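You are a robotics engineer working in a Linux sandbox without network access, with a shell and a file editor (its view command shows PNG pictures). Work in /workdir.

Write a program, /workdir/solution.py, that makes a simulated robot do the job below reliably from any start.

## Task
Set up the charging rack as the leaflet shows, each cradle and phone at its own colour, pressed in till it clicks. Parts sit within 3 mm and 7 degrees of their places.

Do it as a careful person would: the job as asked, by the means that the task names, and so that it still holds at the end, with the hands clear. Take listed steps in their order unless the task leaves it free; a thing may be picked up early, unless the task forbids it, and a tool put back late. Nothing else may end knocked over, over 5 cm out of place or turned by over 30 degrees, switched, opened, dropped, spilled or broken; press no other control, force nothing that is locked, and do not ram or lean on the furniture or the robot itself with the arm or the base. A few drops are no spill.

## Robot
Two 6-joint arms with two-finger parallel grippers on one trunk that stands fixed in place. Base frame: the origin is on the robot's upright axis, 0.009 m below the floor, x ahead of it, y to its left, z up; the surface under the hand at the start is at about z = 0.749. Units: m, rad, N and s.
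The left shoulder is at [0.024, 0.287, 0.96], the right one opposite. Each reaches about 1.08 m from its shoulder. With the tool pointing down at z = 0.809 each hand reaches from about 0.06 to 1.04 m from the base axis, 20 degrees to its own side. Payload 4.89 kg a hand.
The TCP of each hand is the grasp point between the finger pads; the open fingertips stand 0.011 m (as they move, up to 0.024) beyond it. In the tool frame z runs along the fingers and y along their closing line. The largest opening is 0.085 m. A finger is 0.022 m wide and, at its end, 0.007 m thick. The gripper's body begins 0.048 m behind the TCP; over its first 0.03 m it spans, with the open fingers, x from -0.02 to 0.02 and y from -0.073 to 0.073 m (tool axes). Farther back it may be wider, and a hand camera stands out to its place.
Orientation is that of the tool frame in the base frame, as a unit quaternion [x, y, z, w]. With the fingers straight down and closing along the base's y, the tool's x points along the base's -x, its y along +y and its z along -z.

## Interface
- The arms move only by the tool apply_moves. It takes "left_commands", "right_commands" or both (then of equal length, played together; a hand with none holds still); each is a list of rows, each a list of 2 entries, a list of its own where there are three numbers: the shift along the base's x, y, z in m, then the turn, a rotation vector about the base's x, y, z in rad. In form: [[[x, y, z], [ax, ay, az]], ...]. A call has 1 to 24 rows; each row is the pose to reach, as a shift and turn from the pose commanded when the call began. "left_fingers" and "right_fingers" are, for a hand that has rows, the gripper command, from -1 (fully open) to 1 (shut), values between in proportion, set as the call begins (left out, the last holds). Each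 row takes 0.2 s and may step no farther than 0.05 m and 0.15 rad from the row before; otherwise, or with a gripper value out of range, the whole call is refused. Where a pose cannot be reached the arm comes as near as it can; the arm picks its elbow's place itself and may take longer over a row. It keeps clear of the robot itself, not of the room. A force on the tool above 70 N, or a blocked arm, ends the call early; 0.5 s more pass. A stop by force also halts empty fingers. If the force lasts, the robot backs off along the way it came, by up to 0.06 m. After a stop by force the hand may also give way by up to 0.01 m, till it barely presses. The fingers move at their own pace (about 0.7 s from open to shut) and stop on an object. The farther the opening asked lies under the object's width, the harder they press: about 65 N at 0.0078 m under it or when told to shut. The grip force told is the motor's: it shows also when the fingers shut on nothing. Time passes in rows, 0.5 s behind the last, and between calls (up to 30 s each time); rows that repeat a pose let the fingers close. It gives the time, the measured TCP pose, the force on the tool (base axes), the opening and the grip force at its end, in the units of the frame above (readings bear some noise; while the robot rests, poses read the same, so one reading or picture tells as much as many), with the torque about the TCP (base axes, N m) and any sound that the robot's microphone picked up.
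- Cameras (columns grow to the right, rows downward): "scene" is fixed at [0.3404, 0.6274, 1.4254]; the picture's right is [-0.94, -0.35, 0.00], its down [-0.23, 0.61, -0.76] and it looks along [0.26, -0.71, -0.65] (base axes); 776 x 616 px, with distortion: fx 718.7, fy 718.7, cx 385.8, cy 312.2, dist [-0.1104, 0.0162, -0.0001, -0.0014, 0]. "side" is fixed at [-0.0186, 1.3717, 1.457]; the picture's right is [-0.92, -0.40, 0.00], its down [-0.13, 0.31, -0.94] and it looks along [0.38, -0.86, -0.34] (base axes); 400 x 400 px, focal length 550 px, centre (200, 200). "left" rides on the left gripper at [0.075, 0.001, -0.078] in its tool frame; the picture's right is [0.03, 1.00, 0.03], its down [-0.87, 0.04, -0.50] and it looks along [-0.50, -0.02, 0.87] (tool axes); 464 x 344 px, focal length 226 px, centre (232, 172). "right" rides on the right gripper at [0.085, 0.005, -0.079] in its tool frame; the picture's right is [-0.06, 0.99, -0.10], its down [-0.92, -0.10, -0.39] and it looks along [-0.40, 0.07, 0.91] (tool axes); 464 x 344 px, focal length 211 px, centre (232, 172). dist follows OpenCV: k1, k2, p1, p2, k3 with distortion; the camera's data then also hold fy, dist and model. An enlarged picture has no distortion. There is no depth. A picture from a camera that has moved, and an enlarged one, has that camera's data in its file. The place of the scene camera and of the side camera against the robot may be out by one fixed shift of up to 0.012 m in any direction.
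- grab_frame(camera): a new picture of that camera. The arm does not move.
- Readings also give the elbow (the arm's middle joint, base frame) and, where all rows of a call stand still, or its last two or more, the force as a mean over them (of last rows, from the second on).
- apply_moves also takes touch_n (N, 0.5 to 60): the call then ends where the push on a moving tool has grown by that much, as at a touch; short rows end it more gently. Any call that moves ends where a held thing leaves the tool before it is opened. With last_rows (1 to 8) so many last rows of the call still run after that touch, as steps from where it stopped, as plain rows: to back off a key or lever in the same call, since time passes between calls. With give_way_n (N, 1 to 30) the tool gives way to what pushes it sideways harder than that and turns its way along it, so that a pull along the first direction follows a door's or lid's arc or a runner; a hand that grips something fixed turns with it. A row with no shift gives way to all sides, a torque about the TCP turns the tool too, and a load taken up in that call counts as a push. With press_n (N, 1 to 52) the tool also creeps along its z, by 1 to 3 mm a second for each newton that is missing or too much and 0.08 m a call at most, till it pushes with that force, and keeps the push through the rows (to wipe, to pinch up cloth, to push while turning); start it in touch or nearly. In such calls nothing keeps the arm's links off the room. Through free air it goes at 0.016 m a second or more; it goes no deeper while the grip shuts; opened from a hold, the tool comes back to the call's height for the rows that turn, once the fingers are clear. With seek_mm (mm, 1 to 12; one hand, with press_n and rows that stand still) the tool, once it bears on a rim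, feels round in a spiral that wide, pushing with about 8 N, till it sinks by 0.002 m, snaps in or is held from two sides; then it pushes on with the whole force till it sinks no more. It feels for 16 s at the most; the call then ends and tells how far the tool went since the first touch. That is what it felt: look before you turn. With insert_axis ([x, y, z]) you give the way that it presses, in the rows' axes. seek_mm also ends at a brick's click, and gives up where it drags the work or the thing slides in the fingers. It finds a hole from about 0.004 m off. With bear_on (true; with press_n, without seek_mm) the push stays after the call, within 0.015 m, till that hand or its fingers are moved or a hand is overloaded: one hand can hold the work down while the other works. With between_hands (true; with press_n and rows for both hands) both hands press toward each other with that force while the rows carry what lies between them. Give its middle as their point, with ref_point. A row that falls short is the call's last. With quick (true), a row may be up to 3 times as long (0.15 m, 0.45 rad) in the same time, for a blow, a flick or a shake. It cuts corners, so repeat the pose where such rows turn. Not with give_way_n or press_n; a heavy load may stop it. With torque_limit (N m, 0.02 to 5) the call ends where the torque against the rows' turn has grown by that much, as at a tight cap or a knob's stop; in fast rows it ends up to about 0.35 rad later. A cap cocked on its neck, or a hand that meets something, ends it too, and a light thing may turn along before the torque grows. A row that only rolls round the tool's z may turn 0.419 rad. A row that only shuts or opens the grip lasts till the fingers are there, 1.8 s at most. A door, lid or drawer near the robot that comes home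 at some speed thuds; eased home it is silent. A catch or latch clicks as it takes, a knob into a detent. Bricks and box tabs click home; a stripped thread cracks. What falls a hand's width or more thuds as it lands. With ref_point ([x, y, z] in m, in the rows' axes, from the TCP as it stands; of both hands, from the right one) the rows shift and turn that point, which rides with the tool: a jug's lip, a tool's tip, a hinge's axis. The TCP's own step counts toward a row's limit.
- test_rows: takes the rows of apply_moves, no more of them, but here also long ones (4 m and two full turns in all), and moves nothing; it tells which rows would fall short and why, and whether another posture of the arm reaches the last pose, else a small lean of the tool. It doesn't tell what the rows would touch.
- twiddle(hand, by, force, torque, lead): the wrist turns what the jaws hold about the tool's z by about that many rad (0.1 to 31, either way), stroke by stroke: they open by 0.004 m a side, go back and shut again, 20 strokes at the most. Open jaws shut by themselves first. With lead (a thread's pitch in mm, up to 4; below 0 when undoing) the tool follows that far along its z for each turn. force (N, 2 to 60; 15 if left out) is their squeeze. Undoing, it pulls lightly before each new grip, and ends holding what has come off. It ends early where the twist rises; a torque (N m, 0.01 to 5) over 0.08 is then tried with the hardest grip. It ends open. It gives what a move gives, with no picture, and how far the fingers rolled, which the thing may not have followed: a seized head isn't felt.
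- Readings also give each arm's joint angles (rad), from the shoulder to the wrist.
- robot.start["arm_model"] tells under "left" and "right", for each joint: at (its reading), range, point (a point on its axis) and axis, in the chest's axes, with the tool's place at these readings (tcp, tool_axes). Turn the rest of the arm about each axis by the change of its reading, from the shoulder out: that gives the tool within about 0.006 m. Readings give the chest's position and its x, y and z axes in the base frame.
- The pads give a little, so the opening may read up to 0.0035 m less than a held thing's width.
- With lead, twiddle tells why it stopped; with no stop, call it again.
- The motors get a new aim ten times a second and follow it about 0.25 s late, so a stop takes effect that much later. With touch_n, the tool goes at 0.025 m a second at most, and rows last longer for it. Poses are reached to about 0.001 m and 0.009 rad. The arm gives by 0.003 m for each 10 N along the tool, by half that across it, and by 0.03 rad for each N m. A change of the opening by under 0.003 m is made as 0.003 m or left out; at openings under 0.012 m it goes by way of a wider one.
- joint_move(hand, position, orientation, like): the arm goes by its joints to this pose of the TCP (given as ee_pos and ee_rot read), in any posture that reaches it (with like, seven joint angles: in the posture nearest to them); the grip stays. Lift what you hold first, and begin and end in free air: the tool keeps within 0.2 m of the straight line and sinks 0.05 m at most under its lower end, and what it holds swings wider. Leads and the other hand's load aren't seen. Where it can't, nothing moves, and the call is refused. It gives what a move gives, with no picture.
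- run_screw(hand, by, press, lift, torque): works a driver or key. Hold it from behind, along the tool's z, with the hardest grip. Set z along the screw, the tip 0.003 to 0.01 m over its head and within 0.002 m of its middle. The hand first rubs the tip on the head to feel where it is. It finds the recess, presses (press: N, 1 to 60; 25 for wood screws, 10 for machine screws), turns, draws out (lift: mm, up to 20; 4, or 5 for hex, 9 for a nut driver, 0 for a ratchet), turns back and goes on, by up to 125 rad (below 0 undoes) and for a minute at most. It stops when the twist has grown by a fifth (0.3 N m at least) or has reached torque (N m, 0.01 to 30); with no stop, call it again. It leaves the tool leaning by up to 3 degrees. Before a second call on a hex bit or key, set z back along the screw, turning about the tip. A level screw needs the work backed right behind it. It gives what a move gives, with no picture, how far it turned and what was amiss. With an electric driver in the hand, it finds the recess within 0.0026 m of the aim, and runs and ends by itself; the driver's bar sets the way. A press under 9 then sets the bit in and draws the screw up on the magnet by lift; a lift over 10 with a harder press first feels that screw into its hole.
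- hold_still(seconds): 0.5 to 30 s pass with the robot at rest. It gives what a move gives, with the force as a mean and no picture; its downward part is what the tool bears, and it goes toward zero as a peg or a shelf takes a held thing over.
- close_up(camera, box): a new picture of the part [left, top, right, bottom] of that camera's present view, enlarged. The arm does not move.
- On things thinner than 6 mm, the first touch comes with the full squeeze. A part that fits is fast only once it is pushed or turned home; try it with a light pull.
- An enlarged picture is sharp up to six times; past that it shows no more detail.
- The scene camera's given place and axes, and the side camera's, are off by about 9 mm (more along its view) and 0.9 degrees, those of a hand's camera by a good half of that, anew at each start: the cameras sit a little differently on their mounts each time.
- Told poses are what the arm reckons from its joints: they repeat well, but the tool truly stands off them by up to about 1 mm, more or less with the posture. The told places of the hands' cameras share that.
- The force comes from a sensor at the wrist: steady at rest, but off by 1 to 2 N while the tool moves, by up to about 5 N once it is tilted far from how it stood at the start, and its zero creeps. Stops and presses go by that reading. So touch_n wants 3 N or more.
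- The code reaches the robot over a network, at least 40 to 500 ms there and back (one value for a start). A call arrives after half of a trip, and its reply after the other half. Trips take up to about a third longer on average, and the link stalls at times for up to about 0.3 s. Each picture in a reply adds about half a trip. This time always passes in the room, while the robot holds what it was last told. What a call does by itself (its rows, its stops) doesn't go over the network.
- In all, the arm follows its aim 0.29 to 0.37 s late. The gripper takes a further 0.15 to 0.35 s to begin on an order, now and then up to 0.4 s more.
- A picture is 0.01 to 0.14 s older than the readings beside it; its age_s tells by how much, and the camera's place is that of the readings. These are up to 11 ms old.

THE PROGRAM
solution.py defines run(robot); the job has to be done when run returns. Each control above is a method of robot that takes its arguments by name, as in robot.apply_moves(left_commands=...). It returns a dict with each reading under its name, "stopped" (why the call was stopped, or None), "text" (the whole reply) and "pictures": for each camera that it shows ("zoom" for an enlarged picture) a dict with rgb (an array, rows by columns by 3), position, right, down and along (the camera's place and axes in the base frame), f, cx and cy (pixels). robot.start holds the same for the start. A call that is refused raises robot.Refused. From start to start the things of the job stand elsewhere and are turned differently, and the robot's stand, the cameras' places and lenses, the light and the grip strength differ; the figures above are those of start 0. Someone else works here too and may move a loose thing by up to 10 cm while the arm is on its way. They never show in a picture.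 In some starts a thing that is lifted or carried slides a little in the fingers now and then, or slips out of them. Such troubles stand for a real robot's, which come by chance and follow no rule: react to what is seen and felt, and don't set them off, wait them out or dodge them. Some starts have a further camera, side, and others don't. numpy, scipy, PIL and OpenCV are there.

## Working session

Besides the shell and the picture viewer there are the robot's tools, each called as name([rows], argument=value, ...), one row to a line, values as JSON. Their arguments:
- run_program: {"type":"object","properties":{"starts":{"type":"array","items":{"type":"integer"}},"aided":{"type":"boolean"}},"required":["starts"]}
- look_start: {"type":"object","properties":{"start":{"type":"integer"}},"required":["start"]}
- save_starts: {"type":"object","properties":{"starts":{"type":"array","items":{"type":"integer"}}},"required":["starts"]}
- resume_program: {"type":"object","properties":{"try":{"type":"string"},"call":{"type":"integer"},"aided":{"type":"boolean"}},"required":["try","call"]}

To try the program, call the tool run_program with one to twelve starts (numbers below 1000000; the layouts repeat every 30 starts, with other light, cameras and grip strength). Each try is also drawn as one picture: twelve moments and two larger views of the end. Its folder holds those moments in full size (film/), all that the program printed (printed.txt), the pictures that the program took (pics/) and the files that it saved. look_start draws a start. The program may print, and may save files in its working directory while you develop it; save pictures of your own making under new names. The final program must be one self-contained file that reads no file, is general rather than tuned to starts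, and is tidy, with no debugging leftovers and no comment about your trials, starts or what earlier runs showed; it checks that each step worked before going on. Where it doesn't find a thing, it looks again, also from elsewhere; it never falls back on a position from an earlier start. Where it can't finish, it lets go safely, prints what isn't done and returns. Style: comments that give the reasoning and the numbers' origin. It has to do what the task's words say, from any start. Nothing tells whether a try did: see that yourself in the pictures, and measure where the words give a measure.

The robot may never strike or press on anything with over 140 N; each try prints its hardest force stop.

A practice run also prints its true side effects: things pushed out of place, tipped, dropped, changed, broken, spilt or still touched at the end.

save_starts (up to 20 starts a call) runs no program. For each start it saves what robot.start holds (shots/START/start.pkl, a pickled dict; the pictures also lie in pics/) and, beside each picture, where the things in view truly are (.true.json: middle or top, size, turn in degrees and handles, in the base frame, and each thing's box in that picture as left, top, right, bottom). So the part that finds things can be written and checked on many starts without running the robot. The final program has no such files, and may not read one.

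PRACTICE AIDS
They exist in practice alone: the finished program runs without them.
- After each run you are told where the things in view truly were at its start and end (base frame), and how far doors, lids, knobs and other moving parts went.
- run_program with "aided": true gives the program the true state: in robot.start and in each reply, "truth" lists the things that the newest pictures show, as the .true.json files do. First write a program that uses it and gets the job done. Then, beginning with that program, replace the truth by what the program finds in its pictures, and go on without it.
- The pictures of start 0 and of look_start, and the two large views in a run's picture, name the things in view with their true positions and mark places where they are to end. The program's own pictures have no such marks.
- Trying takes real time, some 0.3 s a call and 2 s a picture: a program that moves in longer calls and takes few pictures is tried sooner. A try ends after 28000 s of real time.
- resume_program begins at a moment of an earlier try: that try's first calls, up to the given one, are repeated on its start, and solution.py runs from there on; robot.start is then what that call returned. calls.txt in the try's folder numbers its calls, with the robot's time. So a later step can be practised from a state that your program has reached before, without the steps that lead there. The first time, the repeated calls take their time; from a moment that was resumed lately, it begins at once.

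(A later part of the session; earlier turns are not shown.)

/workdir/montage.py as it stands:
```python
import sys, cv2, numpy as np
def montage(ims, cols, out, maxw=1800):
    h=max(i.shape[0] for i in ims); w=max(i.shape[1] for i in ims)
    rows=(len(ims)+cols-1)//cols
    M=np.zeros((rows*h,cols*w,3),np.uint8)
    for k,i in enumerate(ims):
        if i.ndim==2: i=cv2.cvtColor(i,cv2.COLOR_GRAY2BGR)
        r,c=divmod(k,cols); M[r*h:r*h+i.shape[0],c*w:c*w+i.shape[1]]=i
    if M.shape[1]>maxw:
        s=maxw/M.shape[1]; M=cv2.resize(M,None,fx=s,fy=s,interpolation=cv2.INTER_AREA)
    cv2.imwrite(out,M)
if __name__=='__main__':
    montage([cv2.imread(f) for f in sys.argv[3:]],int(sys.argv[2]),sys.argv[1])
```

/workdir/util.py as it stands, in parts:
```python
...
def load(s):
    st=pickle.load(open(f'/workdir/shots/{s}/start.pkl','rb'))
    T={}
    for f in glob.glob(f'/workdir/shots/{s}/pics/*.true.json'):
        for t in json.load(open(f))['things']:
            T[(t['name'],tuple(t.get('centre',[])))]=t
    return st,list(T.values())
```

run_program(starts=[0], aided=true)

```text
start 0: the program ran to its end; ended at 184 s after 112 calls; force stops 0; side effects: none; picture: runs/005_start0/film.png
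truly, at the start (base frame, m): grey divider middle [0.509, 0.177, 0.783], turned -174.0 degrees; grey divider middle [0.539, 0.186, 0.783], turned 168.0 degrees; grey divider middle [0.57, 0.191, 0.783], turned 163.0 degrees; grey divider middle [0.625, 0.181, 0.783], turned 127.0 degrees; grey divider middle [0.667, 0.159, 0.783], turned 168.0 degrees; grey divider middle [0.72, 0.144, 0.783], turned 169.0 degrees; red cradle middle [0.476, -0.017, 0.766], turned 79.0 degrees; red phone middle [0.516, -0.262, 0.817], turned 57.0 degrees; orange cradle middle [0.472, -0.093, 0.766], turned -117.0 degrees; orange phone middle [0.564, -0.267, 0.817], turned 168.0 degrees; yellow cradle middle [0.455, -0.142, 0.766], turned -125.0 degrees; yellow phone middle [0.461, -0.245, 0.817], turned -12.0 degrees; green cradle middle [0.501, 0.103, 0.766], turned -98.0 degrees; green phone middle [0.41, -0.234, 0.817], turned -58.0 degrees; pink cradle middle [0.499, 0.034, 0.766], turned 75.0 degrees; pink phone middle [0.626, -0.276, 0.817], turned -96.0 degrees
truly, at the end (base frame, m): grey divider middle [0.509, 0.177, 0.783], turned -174.0 degrees; grey divider middle [0.539, 0.186, 0.783], turned 168.0 degrees; grey divider middle [0.57, 0.191, 0.783], turned 163.0 degrees; grey divider middle [0.625, 0.181, 0.783], turned 127.0 degrees; grey divider middle [0.667, 0.159, 0.783], turned 168.0 degrees; grey divider middle [0.72, 0.144, 0.783], turned 169.0 degrees; red cradle middle [0.476, -0.017, 0.766], turned 79.0 degrees; red phone middle [0.516, -0.262, 0.817], turned 57.0 degrees; orange cradle middle [0.472, -0.093, 0.766], turned -117.0 degrees; orange phone middle [0.564, -0.267, 0.817], turned 168.0 degrees; yellow cradle middle [0.455, -0.142, 0.766],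 turned -125.0 degrees; yellow phone middle [0.461, -0.245, 0.817], turned -12.0 degrees; green cradle middle [0.501, 0.103, 0.766], turned -98.0 degrees; green phone middle [0.41, -0.234, 0.817], turned -58.0 degrees; pink cradle middle [0.499, 0.034, 0.766], turned 75.0 degrees; pink phone middle [0.626, -0.276, 0.817], turned -96.0 degrees
 2 47.5 None [ 0.0495 -0.0915 -0.2915] [0.0002 0.0046 0.0028]
go 2 50.7 None [-0.1023  0.3414 -0.6915] [0.0002 0.0046 0.0028]
go 3 54.1 None [ 0.2748  0.2196 -0.2915] [0.0002 0.0046 0.0028]
go 2 57.3 None [ 0.023   0.5526 -0.0915] [0.0002 0.0046 0.0028]
go 3 60.7 None [0.2001 0.4308 0.6085] [0.0002 0.0046 0.0028]
go 2 64.0 None [ 0.0483  0.2637 -0.1915] [0.0002 0.0046 0.0028]
go 2 67.1 None [-0.0164  0.2049 -0.4915] [0.0002 0.0046 0.0028]
go 2 70.4 None [-0.1682  0.1378 -0.1915] [0.0002 0.0046 0.0028]
go 4 74.0 None [-0.2892  0.4701 -0.0372] [-0.0017  0.0041  0.0034]
go 4 78.1 None [-0.3776  0.6245  0.0085] [-0.0007  0.001   0.0047]
go 12 83.3 None [ 0.0329 -0.0283 -0.4576] [-0.0017  0.0028 -0.0018]
go 10 88.1 None [ 0.2  0.3 -0.4] [0.    0.    0.002]
go 1 90.0 None [ 0.   0.1 -0.4] [0.    0.    0.002]
go 1 91.8 None [-0.2 -0.1 -0.4] [ 0.    -0.002  0.002]
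go 1 93.6 None [ 0.2  1.  -0.3] [0.    0.    0.002]
go 1 95.4 None [-0.2  0.6 -0.3] [0.    0.    0.002]
go 1 97.2 None [ 0.   0.8 -0.3] [0.    0.    0.002]
go 1 99.1 None [ 0.2  1.  -0.3] [0.    0.    0.002]
go 1 100.9 None [-0.4  0.  -0.4] [0.    0.    0.002]
go 1 102.8 None [ 0.1  0.4 -0.4] [0.    0.    0.002]
go 1 104.6 None [ 0.6  0.1 -0.2] [ 0.    -0.002  0.002]
go 5 107.1 None [-0.3  0.4 -0.5] [ 0.    -0.002  0.002]
go 8 110.4 None [ 0.2  0.9 -0.4] [0.    0.    0.002]
go 12 114.4 None [-0.6231  0.2481 -0.4004] [ 0.0018 -0.0022  0.0012]
go 4 117.4 None [-0.0571  0.2001 -0.078 ] [ 0.0018 -0.0022  0.0012]
go 2 120.1 None [-0.1303 -0.0274  0.3415] [ 0.0018 -0.0022  0.0012]
go 10 124.3 None [-0.0382 -0.0356  0.0664] [-0.0024 -0.0038 -0.0011]
go 10 128.5 None [ 0.2014  0.1621 -0.0336] [-0.0042 -0.0016  0.0012]
go 10 132.8 None [-0.0802  0.5662  0.0664] [-0.0015  0.0014  0.0023]
go 10 137.2 None [-0.2991  0.4631 -0.5778] [ 0.0005  0.0011 -0.0021]
go 7 140.8 None [ 0.0102 -0.1566 -0.0737] [-0.0042  0.0013 -0.0024]
go 5 143.9 None [-0.0207  0.4935 -0.1052] [-0.0011 -0.0006  0.0028]
go 5 147.2 None [-0.0284  0.3306  0.0206] [0.0013 0.002  0.0012]
go 7 150.9 None [-0.2  0.3 -0.3] [-0.002 -0.002  0.002]
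go 5 153.5 None [-0.3 -0.2 -0.4] [-0.002 -0.002  0.002]
go 12 157.6 None [-0.2  0.5 -0.1] [ 0.0028 -0.      0.    ]
go 9 161.0 None [-0.1     0.2433  0.0284] [ 0.0018  0.0005 -0.0028]
go 1 163.8 None [ 0.1  0.5 -0.2] [0. 0. 0.]
go 1 168.4 None [ 0.1  0.5 -0.2] [0. 0. 0.]
go 1 173.2 None [ 0.1  0.5 -0.2] [0. 0. 0.]
go 1 177.5 None [ 0.1  0.5 -0.2] [0. 0. 0.]
go 12 182.8 None [0.1 0.6 0. ] [-0.004 -0.002  0.004]
```

```bash
cd /workdir; ls runs/005_start0; python3 - <<'EOF'
import pickle,cv2
from montage import montage
st,log=pickle.load(open('runs/005_start0/log.pkl','rb'))
g=lambda *tags:[l[2]['rgb'][:,:,::-1] for l in log if l[0] in tags]
t=g('topz')
montage([t[0],t[1],t[8],t[9]]+g('oblz','cradz','gripz')[:4]+[g('gripz')[i] for i in(0,1,2,4)],4,'tmp/a.png',2000)
EOF
```

```text
calls.txt
film
film.png
log.pkl
pics
printed.txt
solution.py
```

View /workdir/tmp/a.png

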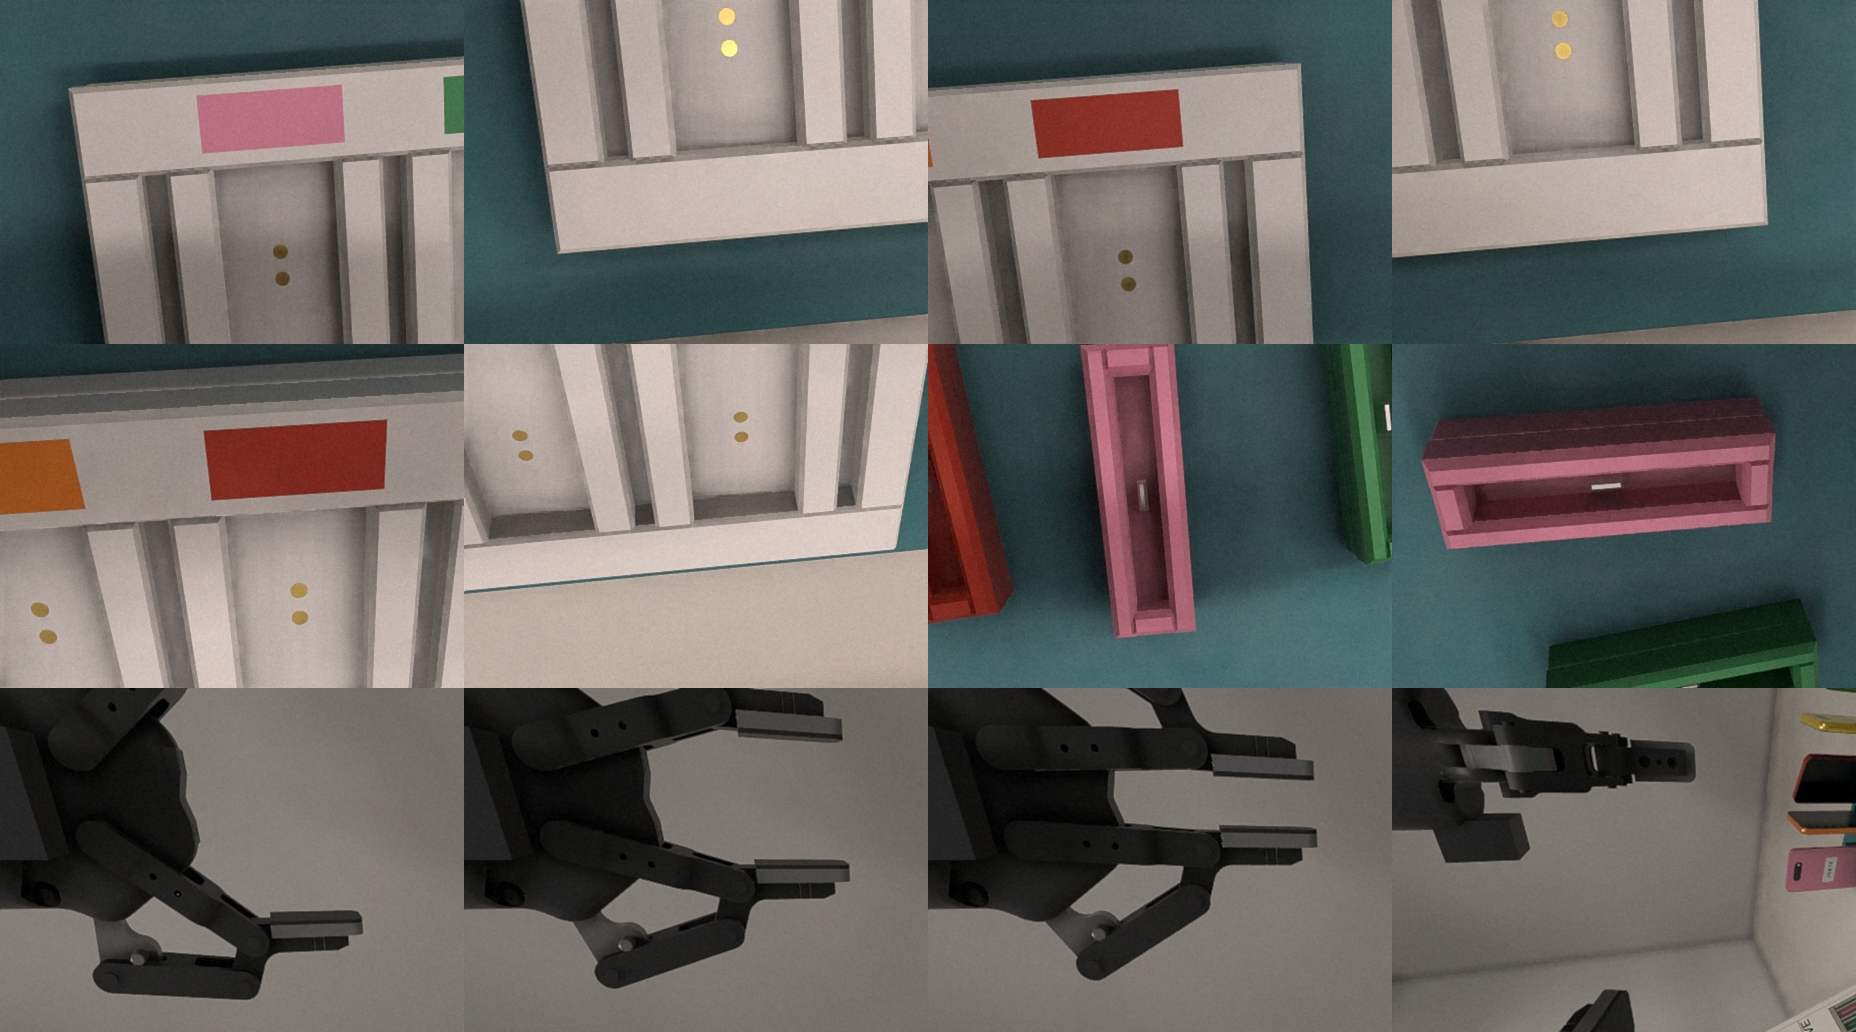

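```bash
cd /workdir; cat > t_cal.py <<'EOF'
import pickle,cv2,numpy as np
from scipy.spatial.transform import Rotation as Rot
from scipy.optimize import least_squares
from montage import montage
np.set_printoptions(precision=3,suppress=True,linewidth=200)
st,log=pickle.load(open('runs/005_start0/log.pkl','rb'))
class V:
    def __init__(s,p,err):
        s.p=p; s.err=err; A=np.array([p['right'],p['down'],p['along']]).T; s.R0=Rot.from_matrix(A).as_matrix(); s.t0=np.array(p['position']); s.rgb=p['rgb']
    def pose(s): return s.R0@Rot.from_rotvec(s.err[3:6]).as_matrix(), s.t0+s.R0@s.err[:3]
    def proj(s,X):
        R,t=s.pose(); c=(X-t)@R; return c[...,:2]/c[...,2:]*s.p['f']*(1+s.err[6])+[s.p['cx']-.5,s.p['cy']-.5]
    def sample(s,X):
        uv=s.proj(X).astype(np.float32); return cv2.remap(s.rgb.astype(np.float32),uv[...,0],uv[...,1],cv2.INTER_LINEAR)
def grid(c,yaw,hx,hy,step):
    ex=np.array([np.cos(yaw),np.sin(yaw),0]); ey=np.array([-np.sin(yaw),np.cos(yaw),0])
    a=np.arange(-hx,hx+1e-9,step); b=np.arange(-hy,hy+1e-9,step)
    return c+a[:,None,None]*ex+b[None,:,None]*ey
def labels(v):
    G=grid(np.array([.58,-.05,.766]),0,.05,.12,.0005); im=v.sample(G)
    sm=cv2.GaussianBlur(im,(0,0),1.5)
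    w=cv2.morphologyEx(sm,cv2.MORPH_CLOSE,np.ones((27,27)))
    r=sm/(w+1); m=((r.max(2)-r.min(2))>.2).astype(np.uint8)
    n,lab,s,c=cv2.connectedComponentsWithStats(m)
    out=[]
    for i in range(1,n):
        if 500<s[i,4]<1100 and s[i,2]<56:
            k=(lab==i).astype(np.uint8); core=cv2.erode(k,np.ones((7,7)))>0; big=cv2.dilate(k,np.ones((7,7)))>0
            if core.sum()<50 or w[core].min(1).mean()<110: continue
            W=np.median(w[core],0); W/=np.linalg.norm(W); C=np.median(im[core],0); d=C-(C@W)*W
            a=np.clip((im@d/(d@d)-.25)*2,0,1)*big
            out.append((G*a[...,None]).sum((0,1))/a.sum())
    out=np.array(sorted(out,key=lambda p:-p[1]))
    return v.proj(out)
E={h:np.zeros(7) for h in('left','right')}; RK={}
for h in('right','left'):
  for tags,fw in((('cal',),1e-2),(('cal',),1e-6),(('cal','top'),1e-6)):
    E[h][:]=0
    vs=[V(l[2],E[h]) for l in log if l[1]==h and l[0] in tags]
    ob=[(v,labels(v)) for v in vs]; ob=[o for o in ob if len(o[1])==5]
    def res(x):
        E[h][:]=x[:7]; ey=np.array([-np.sin(x[10]),np.cos(x[10]),0]); X=x[7:10]+np.arange(2,-3,-1)[:,None]*x[11]*ey
        return np.concatenate([(v.proj(X)-u).ravel() for v,u in ob]+[.2*x[:7]/np.array([.005]*3+[.01]*3+[fw])])
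    r=least_squares(res,np.r_[np.zeros(7),.58,-.05,.766,-.2,.04],x_scale=1e-3); res(r.x)
    sd=np.sqrt(np.diag(np.linalg.inv(r.jac.T@r.jac)))*r.fun[:-7].std()
    print(h,len(ob),'rms',r.fun[:-7].std(),'\n',r.x*1000,'\n',sd*1000); RK[h]=r.x[7:]
  print(r.fun[:-7].reshape(-1,5,2).mean(1).T)
pickle.dump((E,RK),open('tmp/cal0.pkl','wb'))
EOF
python3 t_cal.py
```

```text
Traceback (most recent call last):
  File "/workdir/t_cal.py", line 40, in <module>
    ob=[(v,labels(v)) for v in vs]; ob=[o for o in ob if len(o[1])==5]
           ~~~~~~^^^
  File "/workdir/t_cal.py", line 34, in labels
    return v.proj(out)
           ~~~~~~^^^^^
  File "/workdir/t_cal.py", line 12, in proj
    R,t=s.pose(); c=(X-t)@R; return c[...,:2]/c[...,2:]*s.p['f']*(1+s.err[6])+[s.p['cx']-.5,s.p['cy']-.5]
                     ~^~
ValueError: operands could not be broadcast together with shapes (0,) (3,) 
```

```bash
cd /workdir; sed -i 's/    return v.proj(out)/    return v.proj(out.reshape(-1,3))/; s/mean()<110/mean()<70/' t_cal.py; python3 t_cal.py
```

```text
right 1 rms 0.033168493901190144 
 [   -0.       -0.        0.       -0.158    -2.369    -1.022     0.168  1404.366  -226.929 -2482.466  -211.918   486.704] 
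 [       0.829        0.829        0.829        1.657        1.415        1.616        1.657 10267713.131  2196217.954 40411212.307        1.737  5469546.022]
right 1 rms 0.033190272241830764 
 [     0.         0.         0.        -0.158     -2.373     -1.024      0.      3411.178   -656.362 -10382.131   -211.915   1556.144] 
 [       0.83         0.83         0.83         1.658        1.408        1.616        0.    12110528.139  2591155.005 47669646.917        1.736  6452959.717]
right 1 rms 0.033190272241830764 
 [     0.         0.         0.        -0.158     -2.373     -1.024      0.      3411.178   -656.362 -10382.131   -211.915   1556.144] 
 [       0.83         0.83         0.83         1.658        1.408        1.616        0.    12110528.139  2591155.005 47669646.917        1.736  6452959.717]
[[-0.]
 [-0.]]
left 9 rms 0.2649761626857851 
 [   4.415    2.844  -12.923   14.512    2.134  -13.092   44.992  581.415  -46.613  772.896 -203.357   43.562] 
 [0.279 0.308 0.708 1.477 1.727 4.095 5.948 0.082 0.073 0.153 4.359 0.236]
left 9 rms 0.3612042914938576 
 [   4.532    2.819  -11.886    6.196    1.083  -12.574    0.     581.173  -46.496  773.37  -204.106   45.001] 
 [0.387 0.426 0.938 1.411 2.404 5.517 0.002 0.108 0.1   0.198 5.884 0.204]
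left 9 rms 0.3612042914938576 
 [   4.532    2.819  -11.886    6.196    1.083  -12.574    0.     581.173  -46.496  773.37  -204.106   45.001] 
 [0.387 0.426 0.938 1.411 2.404 5.517 0.002 0.108 0.1   0.198 5.884 0.204]
[[-0.024  0.006  0.334 -0.207 -0.004 -0.144 -0.001  0.181 -0.153]
 [ 0.076 -0.1   -0.084  0.139 -0.081 -0.05   0.267  0.056 -0.076]]
```

```bash
cd /workdir; sed -i 's/if 500<s\[i,4\]<1100 and s\[i,2\]<56/if 600<s[i,4]<1600 and s[i,2]<70/; s/np.ones((27,27))/np.ones((37,37))/; s/0,.05,.12,.0005/-.2,.04,.13,.0005/' t_cal.py
cat >> t_cal.py <<'EOF'
x=RK['right']; ex=np.array([np.cos(x[3]),np.sin(x[3]),0]); ey=np.array([-ex[1],ex[0],0])
def ruled(v,c,hx,hy,step=.0001,yaw=x[3],org=x[:3]):
    ex=np.array([np.cos(yaw),np.sin(yaw),0]); ey=np.array([-ex[1],ex[0],0])
    im=v.sample(grid(org+c[0]*ex+c[1]*ey+[0,0,c[2]],yaw,hx,hy,step))[:,:,::-1]; im=np.clip(im*1.2,0,255).astype(np.uint8).copy()
    for k in range(-200,200):
        j=int(round((k/1000-c[1]+hy)/step)); i=int(round((k/1000-c[0]+hx)/step)); L=14 if k%5==0 else 6
        cv2.line(im,(j,0),(j,L),(0,255,255)); cv2.line(im,(0,i),(L,i),(0,255,255))
        if k%10==0:
            cv2.putText(im,str(k),(j-10,28),0,.45,(0,255,255)); cv2.putText(im,str(k),(16,i+5),0,.45,(0,255,255))
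            if 0<=j<im.shape[1]: im[::10,j]=(255,0,0)
            if 0<=i<im.shape[0]: im[i,::10]=(255,0,0)
    return im
z=[V(l[2],E['right']) for l in log if l[0]=='topz']
ims=[ruled(z[0],(0.005,-.1,0),.02,.03),ruled(z[4],(0.005,0,0),.02,.03),ruled(z[8],(0.005,.1,0),.02,.03),ruled(z[1],(0.085,-.1,0),.02,.03),ruled(z[5],(0.085,0,0),.02,.03),ruled(z[9],(0.085,.1,0),.02,.03)]
montage(ims,3,'tmp/a.png',2000)
EOF
python3 t_cal.py
```

```text
right 9 rms 0.10268662172308544 
 [   6.031    5.307    4.802    9.551   -8.981    1.284   -1.623  581.     -46.682  773.28  -214.144   45.741] 
 [0.107 0.105 0.224 0.472 0.598 1.61  2.251 0.034 0.032 0.067 1.669 0.103]
right 9 rms 0.10293203830433612 
 [   6.022    5.295    4.801    9.699   -9.123    1.479   -0.     581.007  -46.69   773.256 -214.361   45.678] 
 [0.107 0.104 0.224 0.426 0.565 1.592 0.001 0.032 0.03  0.057 1.646 0.053]
right 12 rms 0.2307445713827642 
 [   5.134    5.422    4.681   10.681   -4.321   -2.511   -0.     580.982  -46.718  773.247 -209.42    45.674] 
 [0.157 0.195 0.176 0.863 0.652 0.753 0.001 0.07  0.065 0.123 0.869 0.036]
[[ 0.07   0.337 -0.137 -0.003 -0.104 -0.038 -0.068  0.122 -0.054  0.251 -0.401 -0.104]
 [ 0.073 -0.135 -0.073 -0.026  0.106 -0.06  -0.23   0.082  0.174 -0.088  0.157  0.027]]
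left 2 rms 2.1261832641367393 
 [ -13.135   -2.528    2.446  -63.685  -20.895   24.551  102.41   611.224  -35.253  768.755 -260.535   41.976] 
 [ 17.02   42.803  42.313  37.802  58.766  92.31   77.558  18.68    8.695  63.283 101.124   9.97 ]
left 2 rms 2.2661303418906478 
 [ -14.351    1.782    7.45   -71.225  -31.126   44.135    0.     613.851  -34.602  771.639 -284.157   44.213] 
 [ 18.12   44.688  44.127  39.691  63.043  96.151   0.011  19.615   9.211  66.806 106.31   10.835]
left 2 rms 2.2661303418906478 
 [ -14.351    1.782    7.45   -71.225  -31.126   44.135    0.     613.851  -34.602  771.639 -284.157   44.213] 
 [ 18.12   44.688  44.127  39.691  63.043  96.151   0.011  19.615   9.211  66.806 106.31   10.835]
[[-0.095  0.008]
 [ 0.026  0.032]]
```

View /workdir/tmp/a.png

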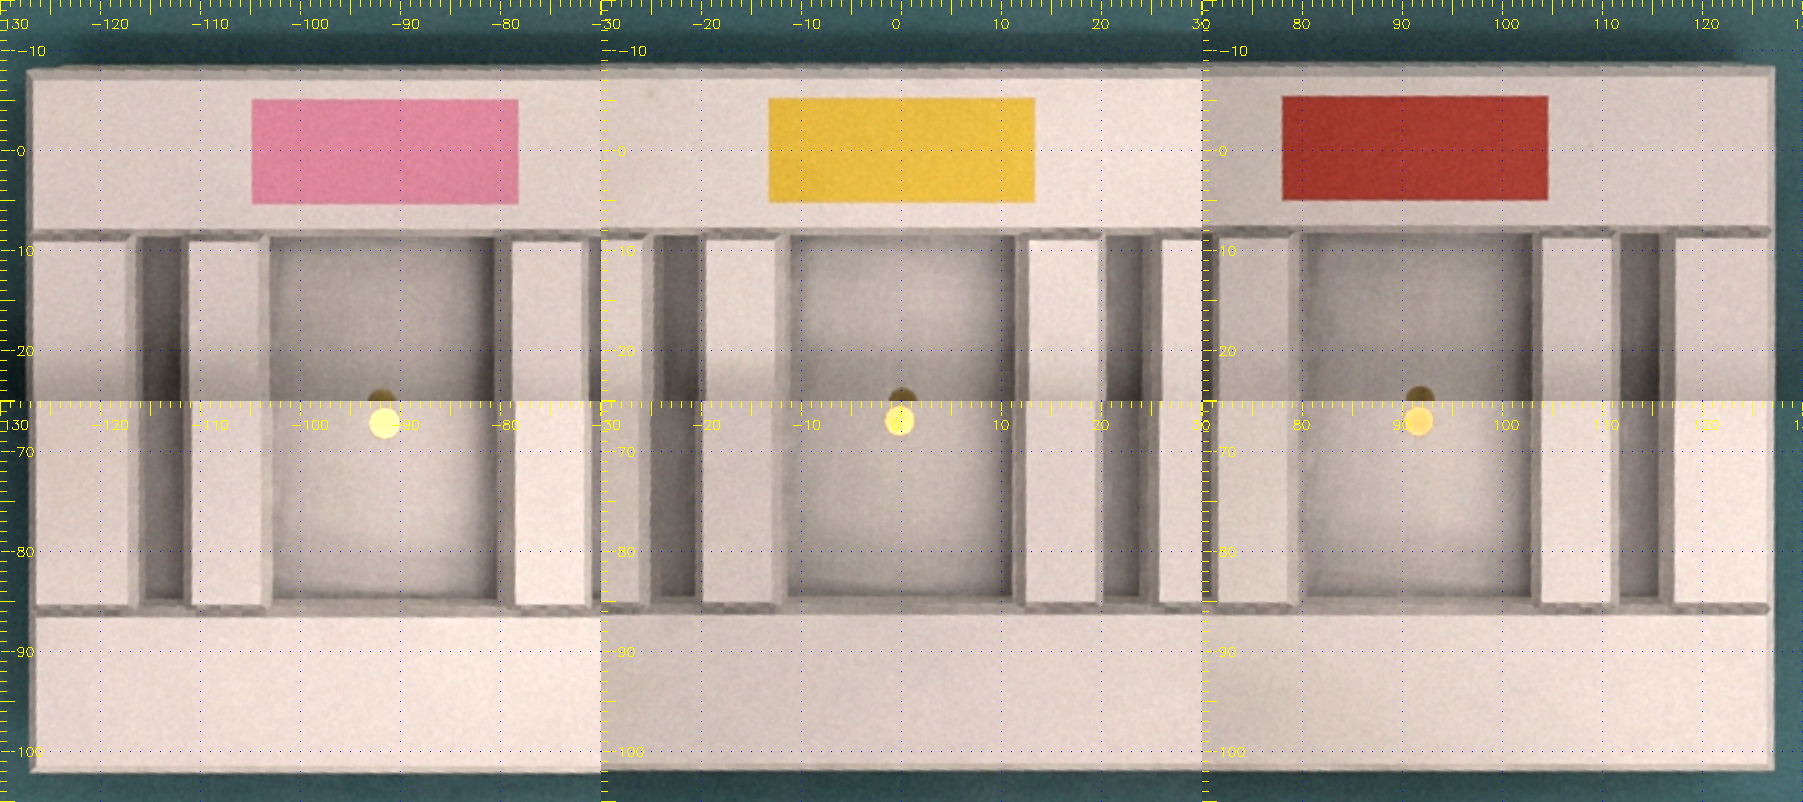

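```bash
cd /workdir; cat > solution.py <<'EOF'
import numpy as np, time, pickle
from scipy.spatial.transform import Rotation as Rot
np.set_printoptions(precision=2,suppress=True,linewidth=200)
def run(robot):
    st = robot.start
    DOWN=Rot.from_quat([0,1,0,0])
    log=[]; last={'r':st}; keys=set(st)
    cmd = {h:(np.array(st[h+'_ee_pos']),Rot.from_quat(st[h+'_ee_rot'])) for h in('left','right')}
    def go(h,p,R,settle=2,step=0.045,say=None,**kw):
        p0,R0=cmd[h]; d=np.array(p)-p0; w=(R*R0.inv()).as_rotvec()
        n=int(max(np.linalg.norm(d)/step,np.linalg.norm(w)/0.14))+1
        rows=[[list(d*(i+1)/n),list(w*(i+1)/n)] for i in range(n)]
        rows+=[rows[-1]]*settle
        r=robot.apply_moves(**{h+'_commands':rows[:24]},**kw)
        cmd[h]=(np.array(p),R); last['r']=r
        new={k:v for k,v in r.items() if k not in keys and 'mean force' not in k and 'allow' not in k}
        if say or new or r['stopped']: print(say,r['t'],r['stopped'],'z',r[h+'_ee_pos'][2],1000*(np.array(r[h+'_ee_pos'])-p),1000*(Rot.from_quat(r[h+'_ee_rot'])*R.inv()).as_rotvec(),r[h+'_force'],r[h+'_width'],r[h+'_finger_force'],new)
        return r
    def pic(h,tag,name=None):
        r=robot.grab_frame(camera=h);p=r['pictures'][h]
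        if name: print([t for t in r['truth'] if t['name']==name and np.linalg.norm(t['centre'][:2]-cmd[h][0][:2])<.02])
        log.append((tag,h,p,last['r'],r['truth'])); return p
    Y=-0.2135; s=.9517
    ex=np.array([np.cos(Y),np.sin(Y),0]); ey=np.array([-np.sin(Y),np.cos(Y),0]); ez=np.array([0,0,1.])
    C=np.array([.5810,-.0467,.7733])+.0492*s*ex
    RZ=lambda a:Rot.from_rotvec([0,0,a])*DOWN
    F=lambda w:1-2*w/.085
    go('left',[.4,.42,1.08],DOWN)
    h='right'; go(h,[0.62,-0.05,1.0],DOWN)
    for d in (0,0.0002,0.0004,0.0006,0.0008,0.001,0.0012):
        go(h,[0.62+d,-0.05+d,0.905],DOWN,settle=0)
        go(h,[0.62+d,-0.05+d,0.9],DOWN,say='q')
    def job(h,t,depth,wopen,target,z0):
        print('=====',t['name'])
        yaw=(np.radians(t['yaw'])+np.pi)%np.pi-np.pi/2
        p=np.r_[t['centre'][:2],t['foot_top_z'][1]-depth+.024]; H=p[2]-t['foot_top_z'][0]
        go(h,p+.1*ez,RZ(yaw),**{h+'_fingers':F(wopen)},say='above'); pic(h,'above')
        go(h,p+.03*ez,RZ(yaw)); pic(h,'near')
        go(h,p,RZ(yaw),step=.01); pic(h,'at')
        go(h,p,RZ(yaw),**{h+'_fingers':1},settle=4,say='shut'); pic(h,'shut')
        go(h,p+.09*ez,RZ(yaw),step=.02,say='lift'); pic(h,'held',t['name'])
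        q=np.r_[target[:2],p[2]+.09]
        go(h,q,RZ(Y)); pic(h,'over',t['name'])
        q[2]=z0+H+.003
        r=go(h,q,RZ(Y),step=.02,say='hover'); pic(h,'hover',t['name'])
        q[:2]+=q[:2]-r[h+'_ee_pos'][:2]
        for k in range(22):
            q=q-.0015*ez
            r=go(h,q,RZ(Y),settle=0)
            print('  depth %.1f'%(1000*(z0+H-r[h+'_ee_pos'][2])),1000*(np.array(r[h+'_ee_pos'])-q),r[h+'_force'],r[h+'_wrist_torque'])
            if r[h+'_force'][2]>45 or r['stopped']: break
        pic(h,'pressed',t['name'])
        q[2]=r[h+'_ee_pos'][2]
        go(h,q,RZ(Y),say='relax'); go(h,q,RZ(Y),**{h+'_fingers':F(wopen)},settle=4,say='open')
        go(h,q+.1*ez,RZ(Y)); pic(h,'after',t['name']); print('target',target*1000)
    T={t['name']:t for t in st['truth']}
    job('right',T['green cradle'],.011,.035,C-.048*s*ey,C[2])
    go('right',[.4,-.4,1.08],DOWN)
    job('left',T['grey divider'],.016,.014,C-.024*s*ey,C[2])
    go('left',[.4,.42,1.08],DOWN)
    job('right',T['green phone'],.025,.02,C-.048*s*ey,C[2]+.0135)
    pickle.dump((st,log),open('log.pkl','wb'))
EOF
```

```text
(no output)
```

run_program(starts=[0], aided=true)

```text
start 0: the program ran to its end; ended at 199 s after 140 calls; force stops 0; side effects: none; picture: runs/006_start0/film.png
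truly, at the start (base frame, m): grey divider middle [0.509, 0.177, 0.783], turned -174.0 degrees; grey divider middle [0.539, 0.186, 0.783], turned 168.0 degrees; grey divider middle [0.57, 0.191, 0.783], turned 163.0 degrees; grey divider middle [0.625, 0.181, 0.783], turned 127.0 degrees; grey divider middle [0.667, 0.159, 0.783], turned 168.0 degrees; grey divider middle [0.72, 0.144, 0.783], turned 169.0 degrees; red cradle middle [0.476, -0.017, 0.766], turned 79.0 degrees; red phone middle [0.516, -0.262, 0.817], turned 57.0 degrees; orange cradle middle [0.472, -0.093, 0.766], turned -117.0 degrees; orange phone middle [0.564, -0.267, 0.817], turned 168.0 degrees; yellow cradle middle [0.455, -0.142, 0.766], turned -125.0 degrees; yellow phone middle [0.461, -0.245, 0.817], turned -12.0 degrees; green cradle middle [0.501, 0.103, 0.766], turned -98.0 degrees; green phone middle [0.41, -0.234, 0.817], turned -58.0 degrees; pink cradle middle [0.499, 0.034, 0.766], turned 75.0 degrees; pink phone middle [0.626, -0.276, 0.817], turned -96.0 degrees
truly, at the end (base frame, m): grey divider middle [0.509, 0.177, 0.783], turned -174.0 degrees; grey divider middle [0.539, 0.186, 0.783], turned 168.0 degrees; grey divider middle [0.57, 0.191, 0.783], turned 163.0 degrees; grey divider middle [0.626, 0.181, 0.783], turned 127.0 degrees; grey divider middle [0.667, 0.159, 0.783], turned 168.0 degrees; grey divider middle [0.622, -0.079, 0.794], turned 78.0 degrees; red cradle middle [0.476, -0.017, 0.766], turned 79.0 degrees; red phone middle [0.517, -0.262, 0.817], turned 57.0 degrees; orange cradle middle [0.472, -0.093, 0.766], turned -117.0 degrees; orange phone middle [0.564, -0.267, 0.817], turned 168.0 degrees; yellow cradle middle [0.456, -0.142, 0.766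], turned -125.0 degrees; yellow phone middle [0.462, -0.245, 0.817], turned -12.0 degrees; green cradle middle [0.618, -0.101, 0.777], turned -102.0 degrees; green phone middle [0.618, -0.101, 0.84], turned -102.0 degrees; pink cradle middle [0.499, 0.034, 0.766], turned 75.0 degrees; pink phone middle [0.626, -0.276, 0.817], turned -96.0 degrees
phone', 'centre': [0.617, -0.101, 0.907], 'size': [0.009, 0.061, 0.126], 'yaw': -102.0, 'tilt': 0, 'foot_top_z': [0.844, 0.97]}]
hover 163.9 None z 0.9145 [ 0.12  0.17 -0.3 ] [-0.21 -1.99 -0.97] [0.0, 0.4, -0.7] 0.0085 64.3 {}
[{'name': 'green phone', 'centre': [0.618, -0.101, 0.853], 'size': [0.009, 0.061, 0.126], 'yaw': -102.0, 'tilt': 0, 'foot_top_z': [0.79, 0.916]}]
  depth -1.2 [ 0.24  0.63 -0.3 ] [0.6, 0.0, -0.7] [0.0, 0.07, 0.01]
  depth 0.3 [ 0.04  0.43 -0.3 ] [0.5, 0.1, -0.8] [-0.01, 0.07, 0.01]
  depth 1.5 [ 0.14  0.53 -0.  ] [0.9, 0.1, -0.5] [0.01, 0.12, -0.01]
  depth 3.0 [ 0.24  0.63 -0.  ] [0.1, 0.0, -0.5] [0.01, 0.02, 0.0]
  depth 4.5 [ 0.14  0.33 -0.  ] [-0.1, 0.3, -0.8] [-0.04, -0.02, 0.0]
  depth 6.0 [ 0.14  0.53 -0.  ] [0.1, 0.6, -1.1] [-0.08, 0.02, 0.02]
  depth 7.4 [0.24 0.53 0.1 ] [0.3, 0.7, -0.9] [-0.1, 0.04, 0.0]
  depth 8.6 [0.14 0.63 0.4 ] [0.1, 0.5, -0.3] [-0.08, 0.0, 0.02]
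  depth 8.7 [0.14 0.63 1.8 ] [-0.1, 0.5, 3.0] [-0.09, 0.04, 0.01]
  depth 8.8 [0.14 0.73 3.2 ] [-0.5, 0.4, 7.7] [-0.14, 0.1, 0.01]
  depth 8.8 [-0.36  0.63  4.7 ] [0.2, 0.4, 9.1] [-0.05, 0.01, 0.0]
  depth 8.9 [0.24 0.23 6.1 ] [-1.4, 1.2, 13.1] [-0.07, 0.18, 0.02]
None 180.8 None z 0.9021 [0.34 0.43 6.8 ] [ 0.21  1.99 -0.97] [-1.7, -0.3, 14.9] 0.0085 64.8 {'heard': 'snap'}
  depth 9.7 [0.34 0.43 6.8 ] [-1.7, -0.3, 14.9] [-0.06, 0.37, 0.0]
  depth 9.7 [0.14 0.43 8.3 ] [-0.1, 0.1, 18.0] [-0.11, 0.38, 0.0]
  depth 9.7 [0.34 0.63 9.8 ] [-2.1, -0.8, 20.7] [-0.1, 0.41, 0.0]
  depth 9.7 [ 0.14  0.53 11.3 ] [-1.2, -1.0, 24.5] [-0.09, 0.45, 0.01]
  depth 9.7 [ 0.44  0.63 12.8 ] [-3.2, -1.3, 27.3] [-0.15, 0.49, 0.0]
  depth 9.7 [ 0.24  0.63 14.3 ] [-2.4, -1.4, 31.1] [-0.11, 0.52, 0.0]
  depth 9.8 [ 0.24  0.63 15.7 ] [-2.5, -1.8, 33.5] [-0.08, 0.51, 0.0]
  depth 9.8 [ 0.34  0.73 17.2 ] [-4.0, -1.6, 37.3] [-0.17, 0.56, 0.01]
  depth 9.8 [ 0.34  0.73 18.7 ] [-3.8, -2.0, 39.7] [-0.15, 0.58, 0.01]
  depth 9.8 [ 0.34  0.73 20.2 ] [-4.3, -2.5, 44.0] [-0.13, 0.64, 0.01]
[{'name': 'green phone', 'centre': [0.618, -0.101, 0.84], 'size': [0.009, 0.061, 0.126], 'yaw': -102.0, 'tilt': 0, 'foot_top_z': [0.777, 0.903]}]
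relax 194.1 None z 0.9021 [-0.06  0.43  0.1 ] [ 1.56 -4.19 -0.97] [2.7, 0.6, 0.8] 0.0085 64.3 {}
open 196.6 None z 0.9021 [-0.06  0.43  0.1 ] [ 1.56 -4.19 -0.97] [0.7, 0.3, 0.3] 0.0196 0.0 {}
[{'name': 'green phone', 'centre': [0.618, -0.101, 0.84], 'size': [0.009, 0.061, 0.126], 'yaw': -102.0, 'tilt': 0, 'foot_top_z': [0.778, 0.903]}]
target [ 617.08 -101.27  773.3 ]
```

```bash
cd /workdir; head -c 7500 runs/006_start0/printed.txt
```

```text
q 8.5 None z 0.8995 [-0.4  0.4 -0.5] [ 0.  0. -2.] [0.2, 0.6, 0.4] 0.0851 0.0 {}
q 11.4 None z 0.9 [-0.4  0.1  0. ] [ 0.  0. -2.] [-0.1, 0.4, 0.2] 0.0851 0.1 {}
q 14.2 None z 0.8999 [ 0.3  0.4 -0.1] [ 0.  0. -2.] [-0.1, 0.4, 0.0] 0.0851 0.1 {}
q 17.0 None z 0.8998 [ 0.1  0.3 -0.2] [ 0.  0. -2.] [-0.1, 0.1, 0.2] 0.0851 0.1 {}
q 19.8 None z 0.8997 [ 0.1  0.  -0.3] [ 0.  0. -2.] [-0.1, 0.3, 0.2] 0.0851 0.2 {}
q 22.7 None z 0.8998 [-0.4  0.  -0.2] [ 0.  0. -2.] [0.2, 0.2, 0.6] 0.0851 0.0 {}
q 25.6 None z 0.9 [0.4 0.1 0. ] [ 0.  0. -2.] [-0.1, 0.4, 0.2] 0.0851 0.1 {}
===== green cradle
above 28.1 None z 0.8897 [-0.1  0.  -0.3] [2.13 1.86 7.55] [0.0, 0.2, 0.3] 0.0356 0.0 {}
shut 36.7 None z 0.7902 [0.1 0.3 0.2] [ 2.13  1.85 -2.42] [0.1, 0.5, 0.4] 0.0223 64.9 {}
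lift 39.8 None z 0.8799 [-0.3  0.2 -0.1] [ 2.13  1.85 -2.42] [0.2, 0.5, -0.6] 0.0223 64.7 {}
[{'name': 'green cradle', 'centre': [0.501, 0.104, 0.853], 'size': [0.023, 0.076, 0.023], 'yaw': -98.0, 'tilt': 0, 'foot_top_z': [0.842, 0.865]}]
[{'name': 'green cradle', 'centre': [0.617, -0.101, 0.853], 'size': [0.023, 0.076, 0.023], 'yaw': -102.0, 'tilt': 0, 'foot_top_z': [0.842, 0.865]}]
hover 45.9 None z 0.8121 [ 0.22 -0.13 -0.2 ] [2.2  1.78 3.01] [0.7, 0.3, 0.0] 0.0223 64.9 {}
[{'name': 'green cradle', 'centre': [0.617, -0.101, 0.784], 'size': [0.023, 0.076, 0.023], 'yaw': -102.0, 'tilt': 0, 'foot_top_z': [0.773, 0.796]}]
  depth -1.9 [ 0.84 -0.07  0.4 ] [1.4, 0.1, 0.4] [-0.06, -0.03, 0.02]
  depth 0.2 [ 0.54 -0.47 -0.2 ] [3.1, -0.1, 1.0] [-0.05, 0.01, 0.04]
  depth 1.6 [ 0.34  0.03 -0.1 ] [0.7, -0.2, 0.2] [-0.1, -0.03, 0.02]
  depth 2.8 [ 0.64 -0.07  0.2 ] [0.3, -0.4, 2.1] [0.01, 0.06, 0.01]
  depth 2.8 [ 0.44 -0.17  1.7 ] [1.7, 0.7, 4.7] [-0.06, -0.02, 0.01]
  depth 2.8 [ 0.64 -0.17  3.2 ] [-0.7, -0.2, 7.9] [-0.07, 0.08, 0.0]
  depth 2.9 [ 0.54 -0.17  4.6 ] [0.4, 0.3, 11.7] [-0.08, 0.07, 0.01]
  depth 2.9 [ 0.84 -0.07  6.1 ] [-1.7, -1.3, 14.3] [-0.02, 0.16, 0.04]
  depth 2.9 [ 1.04 -0.07  7.6 ] [-0.9, -0.9, 18.6] [-0.05, 0.14, 0.05]
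  depth 2.9 [ 1.14 -0.17  9.1 ] [-1.5, -0.9, 20.5] [-0.08, 0.13, 0.04]
  depth 3.0 [ 1.14  0.03 10.5 ] [-2.2, -3.9, 25.1] [-0.09, 0.16, 0.08]
  depth 2.8 [ 1.04  0.13 12.2 ] [-3.5, -2.0, 27.2] [-0.09, 0.19, 0.05]
  depth 2.8 [ 1.04  0.13 13.7 ] [-4.9, -2.0, 32.0] [-0.13, 0.21, 0.05]
  depth 2.8 [ 1.04  0.13 15.2 ] [-4.9, -2.4, 34.0] [-0.11, 0.32, 0.05]
  depth 2.9 [ 1.14  0.13 16.6 ] [-6.2, -2.5, 38.3] [-0.17, 0.25, 0.05]
  depth 3.0 [ 1.24  0.23 18.  ] [-6.7, -3.1, 40.6] [-0.12, 0.25, 0.05]
  depth 3.3 [ 1.34  0.23 19.2 ] [-6.9, -3.1, 42.5] [-0.15, 0.23, 0.06]
  depth 4.4 [ 1.74  0.13 19.6 ] [-4.1, -4.1, 43.2] [-0.21, 0.09, 0.06]
  depth 6.1 [ 1.84  0.33 19.4 ] [-4.0, -4.7, 43.0] [-0.22, 0.16, 0.04]
None 71.0 None z 0.8014 [ 0.84 -0.17 19.1 ] [-3.06 -9.73  1.02] [-6.4, -5.7, 43.7] 0.0223 64.7 {'heard': 'snap'}
  depth 7.9 [ 0.84 -0.17 19.1 ] [-6.4, -5.7, 43.7] [-0.22, 0.12, 0.05]
  depth 8.1 [ 0.94 -0.07 20.4 ] [-7.7, -6.0, 46.9] [-0.25, 0.21, 0.06]
[{'name': 'green cradle', 'centre': [0.618, -0.101, 0.777], 'size': [0.023, 0.076, 0.023], 'yaw': -102.0, 'tilt': 0, 'foot_top_z': [0.766, 0.789]}]
relax 74.4 None z 0.8013 [0.64 0.03 0.1 ] [-0.85 -7.96  1.02] [2.8, -0.2, 0.2] 0.0223 64.8 {}
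open 77.0 None z 0.8011 [-0.26 -0.27 -0.1 ] [ 1.99 -0.21  1.02] [0.4, 0.5, 0.2] 0.0353 0.1 {}
[{'name': 'green cradle', 'centre': [0.618, -0.101, 0.777], 'size': [0.023, 0.076, 0.023], 'yaw': -102.0, 'tilt': 0, 'foot_top_z': [0.766, 0.789]}]
target [ 617.08 -101.27  773.3 ]
===== grey divider
above 86.6 None z 0.9199 [-0.5  0.1 -0.1] [-2.82  0.27  2.22] [0.0, 0.3, 0.5] 0.0137 0.0 {}
shut 95.2 None z 0.8202 [0.1 0.2 0.2] [-2.82  0.27  2.22] [-0.1, -0.1, 1.1] 0.0036 60.0 {}
lift 98.2 None z 0.9101 [0.  0.4 0.1] [-2.82  0.27  2.22] [-0.1, 0.2, -0.2] 0.0036 60.1 {}
[{'name': 'grey divider', 'centre': [0.72, 0.144, 0.873], 'size': [0.004, 0.076, 0.057], 'yaw': 169.0, 'tilt': 0, 'foot_top_z': [0.845, 0.902]}]
[{'name': 'grey divider', 'centre': [0.621, -0.079, 0.873], 'size': [0.004, 0.076, 0.057], 'yaw': 78.0, 'tilt': 0, 'foot_top_z': [0.844, 0.902]}]
hover 105.5 None z 0.8424 [-0.02  0.44  0.1 ] [-1.99  0.21  3.01] [-0.4, -0.1, 0.6] 0.0036 60.3 {}
[{'name': 'grey divider', 'centre': [0.621, -0.079, 0.805], 'size': [0.004, 0.076, 0.057], 'yaw': 78.0, 'tilt': 0, 'foot_top_z': [0.777, 0.834]}]
  depth -1.3 [-0.24  0.59 -0.2 ] [0.0, -0.3, 0.5] [0.03, 0.01, 0.01]
  depth -0.3 [-0.14  0.39  0.3 ] [-0.1, -0.3, 0.6] [0.05, -0.01, 0.01]
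  depth 1.2 [0.56 0.79 0.3 ] [1.1, -0.2, 2.6] [0.02, -0.02, 0.01]
  depth 3.6 [ 0.26  0.69 -0.6 ] [1.6, 0.5, 1.2] [-0.08, -0.08, 0.0]
  depth 3.9 [0.36 0.49 0.6 ] [2.8, 0.6, 1.5] [0.04, -0.12, -0.02]
  depth 6.1 [ 0.36  0.49 -0.1 ] [1.7, 0.6, 0.9] [-0.01, 0.0, -0.02]
  depth 6.5 [0.26 0.49 1.  ] [2.8, 0.7, 1.4] [0.06, -0.09, -0.01]
  depth 7.8 [0.46 0.29 1.2 ] [1.3, 0.6, 3.8] [0.02, 0.02, -0.01]
  depth 7.9 [0.46 0.19 2.6 ] [2.6, 1.3, 6.9] [0.11, 0.12, -0.01]
  depth 8.0 [0.56 0.09 4.  ] [2.1, 1.7, 9.1] [0.15, 0.17, -0.02]
  depth 8.0 [0.56 0.09 5.5 ] [0.1, 3.2, 15.9] [0.28, 0.67, -0.03]
  depth 8.0 [ 0.56 -0.01  7.  ] [-0.5, 3.3, 17.4] [0.35, 0.75, -0.03]
  depth 8.0 [ 0.56 -0.11  8.5 ] [0.7, 2.9, 16.9] [0.07, -0.27, 0.0]
  depth 8.0 [ 0.96  0.09 10.  ] [-0.9, 2.9, 23.1] [0.28, 0.69, -0.05]
  depth 7.9 [ 1.16  0.09 11.6 ] [-1.9, 3.7, 26.3] [0.25, 0.69, -0.02]
  depth 8.0 [ 1.26  0.29 13.  ] [-0.2, 2.4, 25.4] [0.11, 0.21, -0.02]
  depth 8.0 [ 1.26  0.29 14.5 ] [-2.1, 3.4, 29.2] [0.25, 0.6, -0.02]
  depth 8.1 [ 1.26  0.19 15.9 ] [-2.6, 3.7, 30.8] [0.0, -0.35, -0.01]
  depth 8.1 [ 1.26  0.19 17.4 ] [-3.9, 4.2, 33.4] [0.04, -0.44, -0.01]
  depth 8.1 [ 1.26  0.19 18.9 ] [-6.1, 5.9, 39.6] [0.16, -0.01, -0.01]
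  depth 8.2 [ 1.26  0.09 20.3 ] [-3.9, 4.8, 39.3] [0.15, 0.13, -0.02]
  depth 8.2 [ 1.26 -0.01 21.8 ] [-4.9, 5.6, 43.8] [0.26, 0.46, -0.01]
[{'name': 'grey divider', 'centre': [0.623, -0.079, 0.794], 'size': [0.004, 0.076, 0.057], 'yaw': 78.0, 'tilt': 0, 'foot_top_z': [0.766, 0.823]}]
relax 135.4 None z 0.8313 [0.76 0.39 0.2 ] [-2.63 -5.76  3.01] [2.7, -0.7, 1.3] 0.0036 60.6 {}
open 137.8 None z 0.8313 [-0.44 -0.21  0.2 ] [-0.21 -1.99  3.01] [0.0, -0.2, 0.5] 0.014 0.0 {}
[{'name': 'grey divider', 'centre': [0.622, -0.079, 0.794], 'size': [0.004, 0.076, 0.057], 'yaw': 78.0, 'tilt': 0, 'foot_top_z': [0.766, 0.823]}]
target [621.92 -78.94 773.3 ]
===== green phone
above 146.8 None z 0.9782 [-0.3  0.1 -0.8] [-1.65  5.77 -1.08] [0.0, 0.1, 0.5] 0.02 0.1 {}
shut 155.1 None z 0.8791 [-0.2  0.3  0.1] [-1.1   3.85 -1.08] [0.5, 0.0, 0.6] 0.0085 64.2 {}
lift 158.1 None z 0.9689 [-0.3  0.1 -0.1] [-1.1   3.85 -1.08] [0.4, 0.2, -1.8] 0.0085 65.0 {}
[{'name': 'green phone', 'centre': [0.41, -0.234, 0.907], 'size': [0.009, 0.061, 0.126], 'yaw': -58.0, 'tilt': 0, 'foot_top_z': [0.844, 0.97]}]
[{'name': 'green phone', 'centre': [0.617, -0.101, 0.907], 'size': [0.009, 0.061, 0.126], 'yaw': -102.0, 'tilt': 0, 'foot_top_z': [0.844, 0.97]}]
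hover 163.9 None z 0.9145 [ 0.12  0.17 -0.3 ] [-0.21 -1.99 -0.97] [0.0, 0.4, -0.7] 0.0085 64.3 {}
[{'name': 'green phone', 'centre': [0.618, -0.101, 0.853], 'size': [0.009, 0.061, 0.126], 'yaw': -102.0, 'tilt': 0, 'foot_top_z': [0.79, 0.916]}]
  depth -1.2 [ 0.24  0.63 -0.3 ] [0.6, 0.0, -0.7] [0.0, 0.07, 0.01]
  depth 0.3 [ 0.04  0.43 -0.3 ] [0.5, 0.1, -0.8] [-0.01, 0.07, 0.01]
  depth 1.5 [ 0.14  0.53 -0.  ] [0.9, 0.1, -0.5] [0.01, 0.12, -0.01]
  depth 3.0 [ 0.24  0.63 -0.  ] [0.1, 0.0, -0.5] [0.01, 0.02, 0.0]
  depth 4.5 [ 0.14  0.33 -0.  ] [-0.1, 0.3, -0.8] [
```

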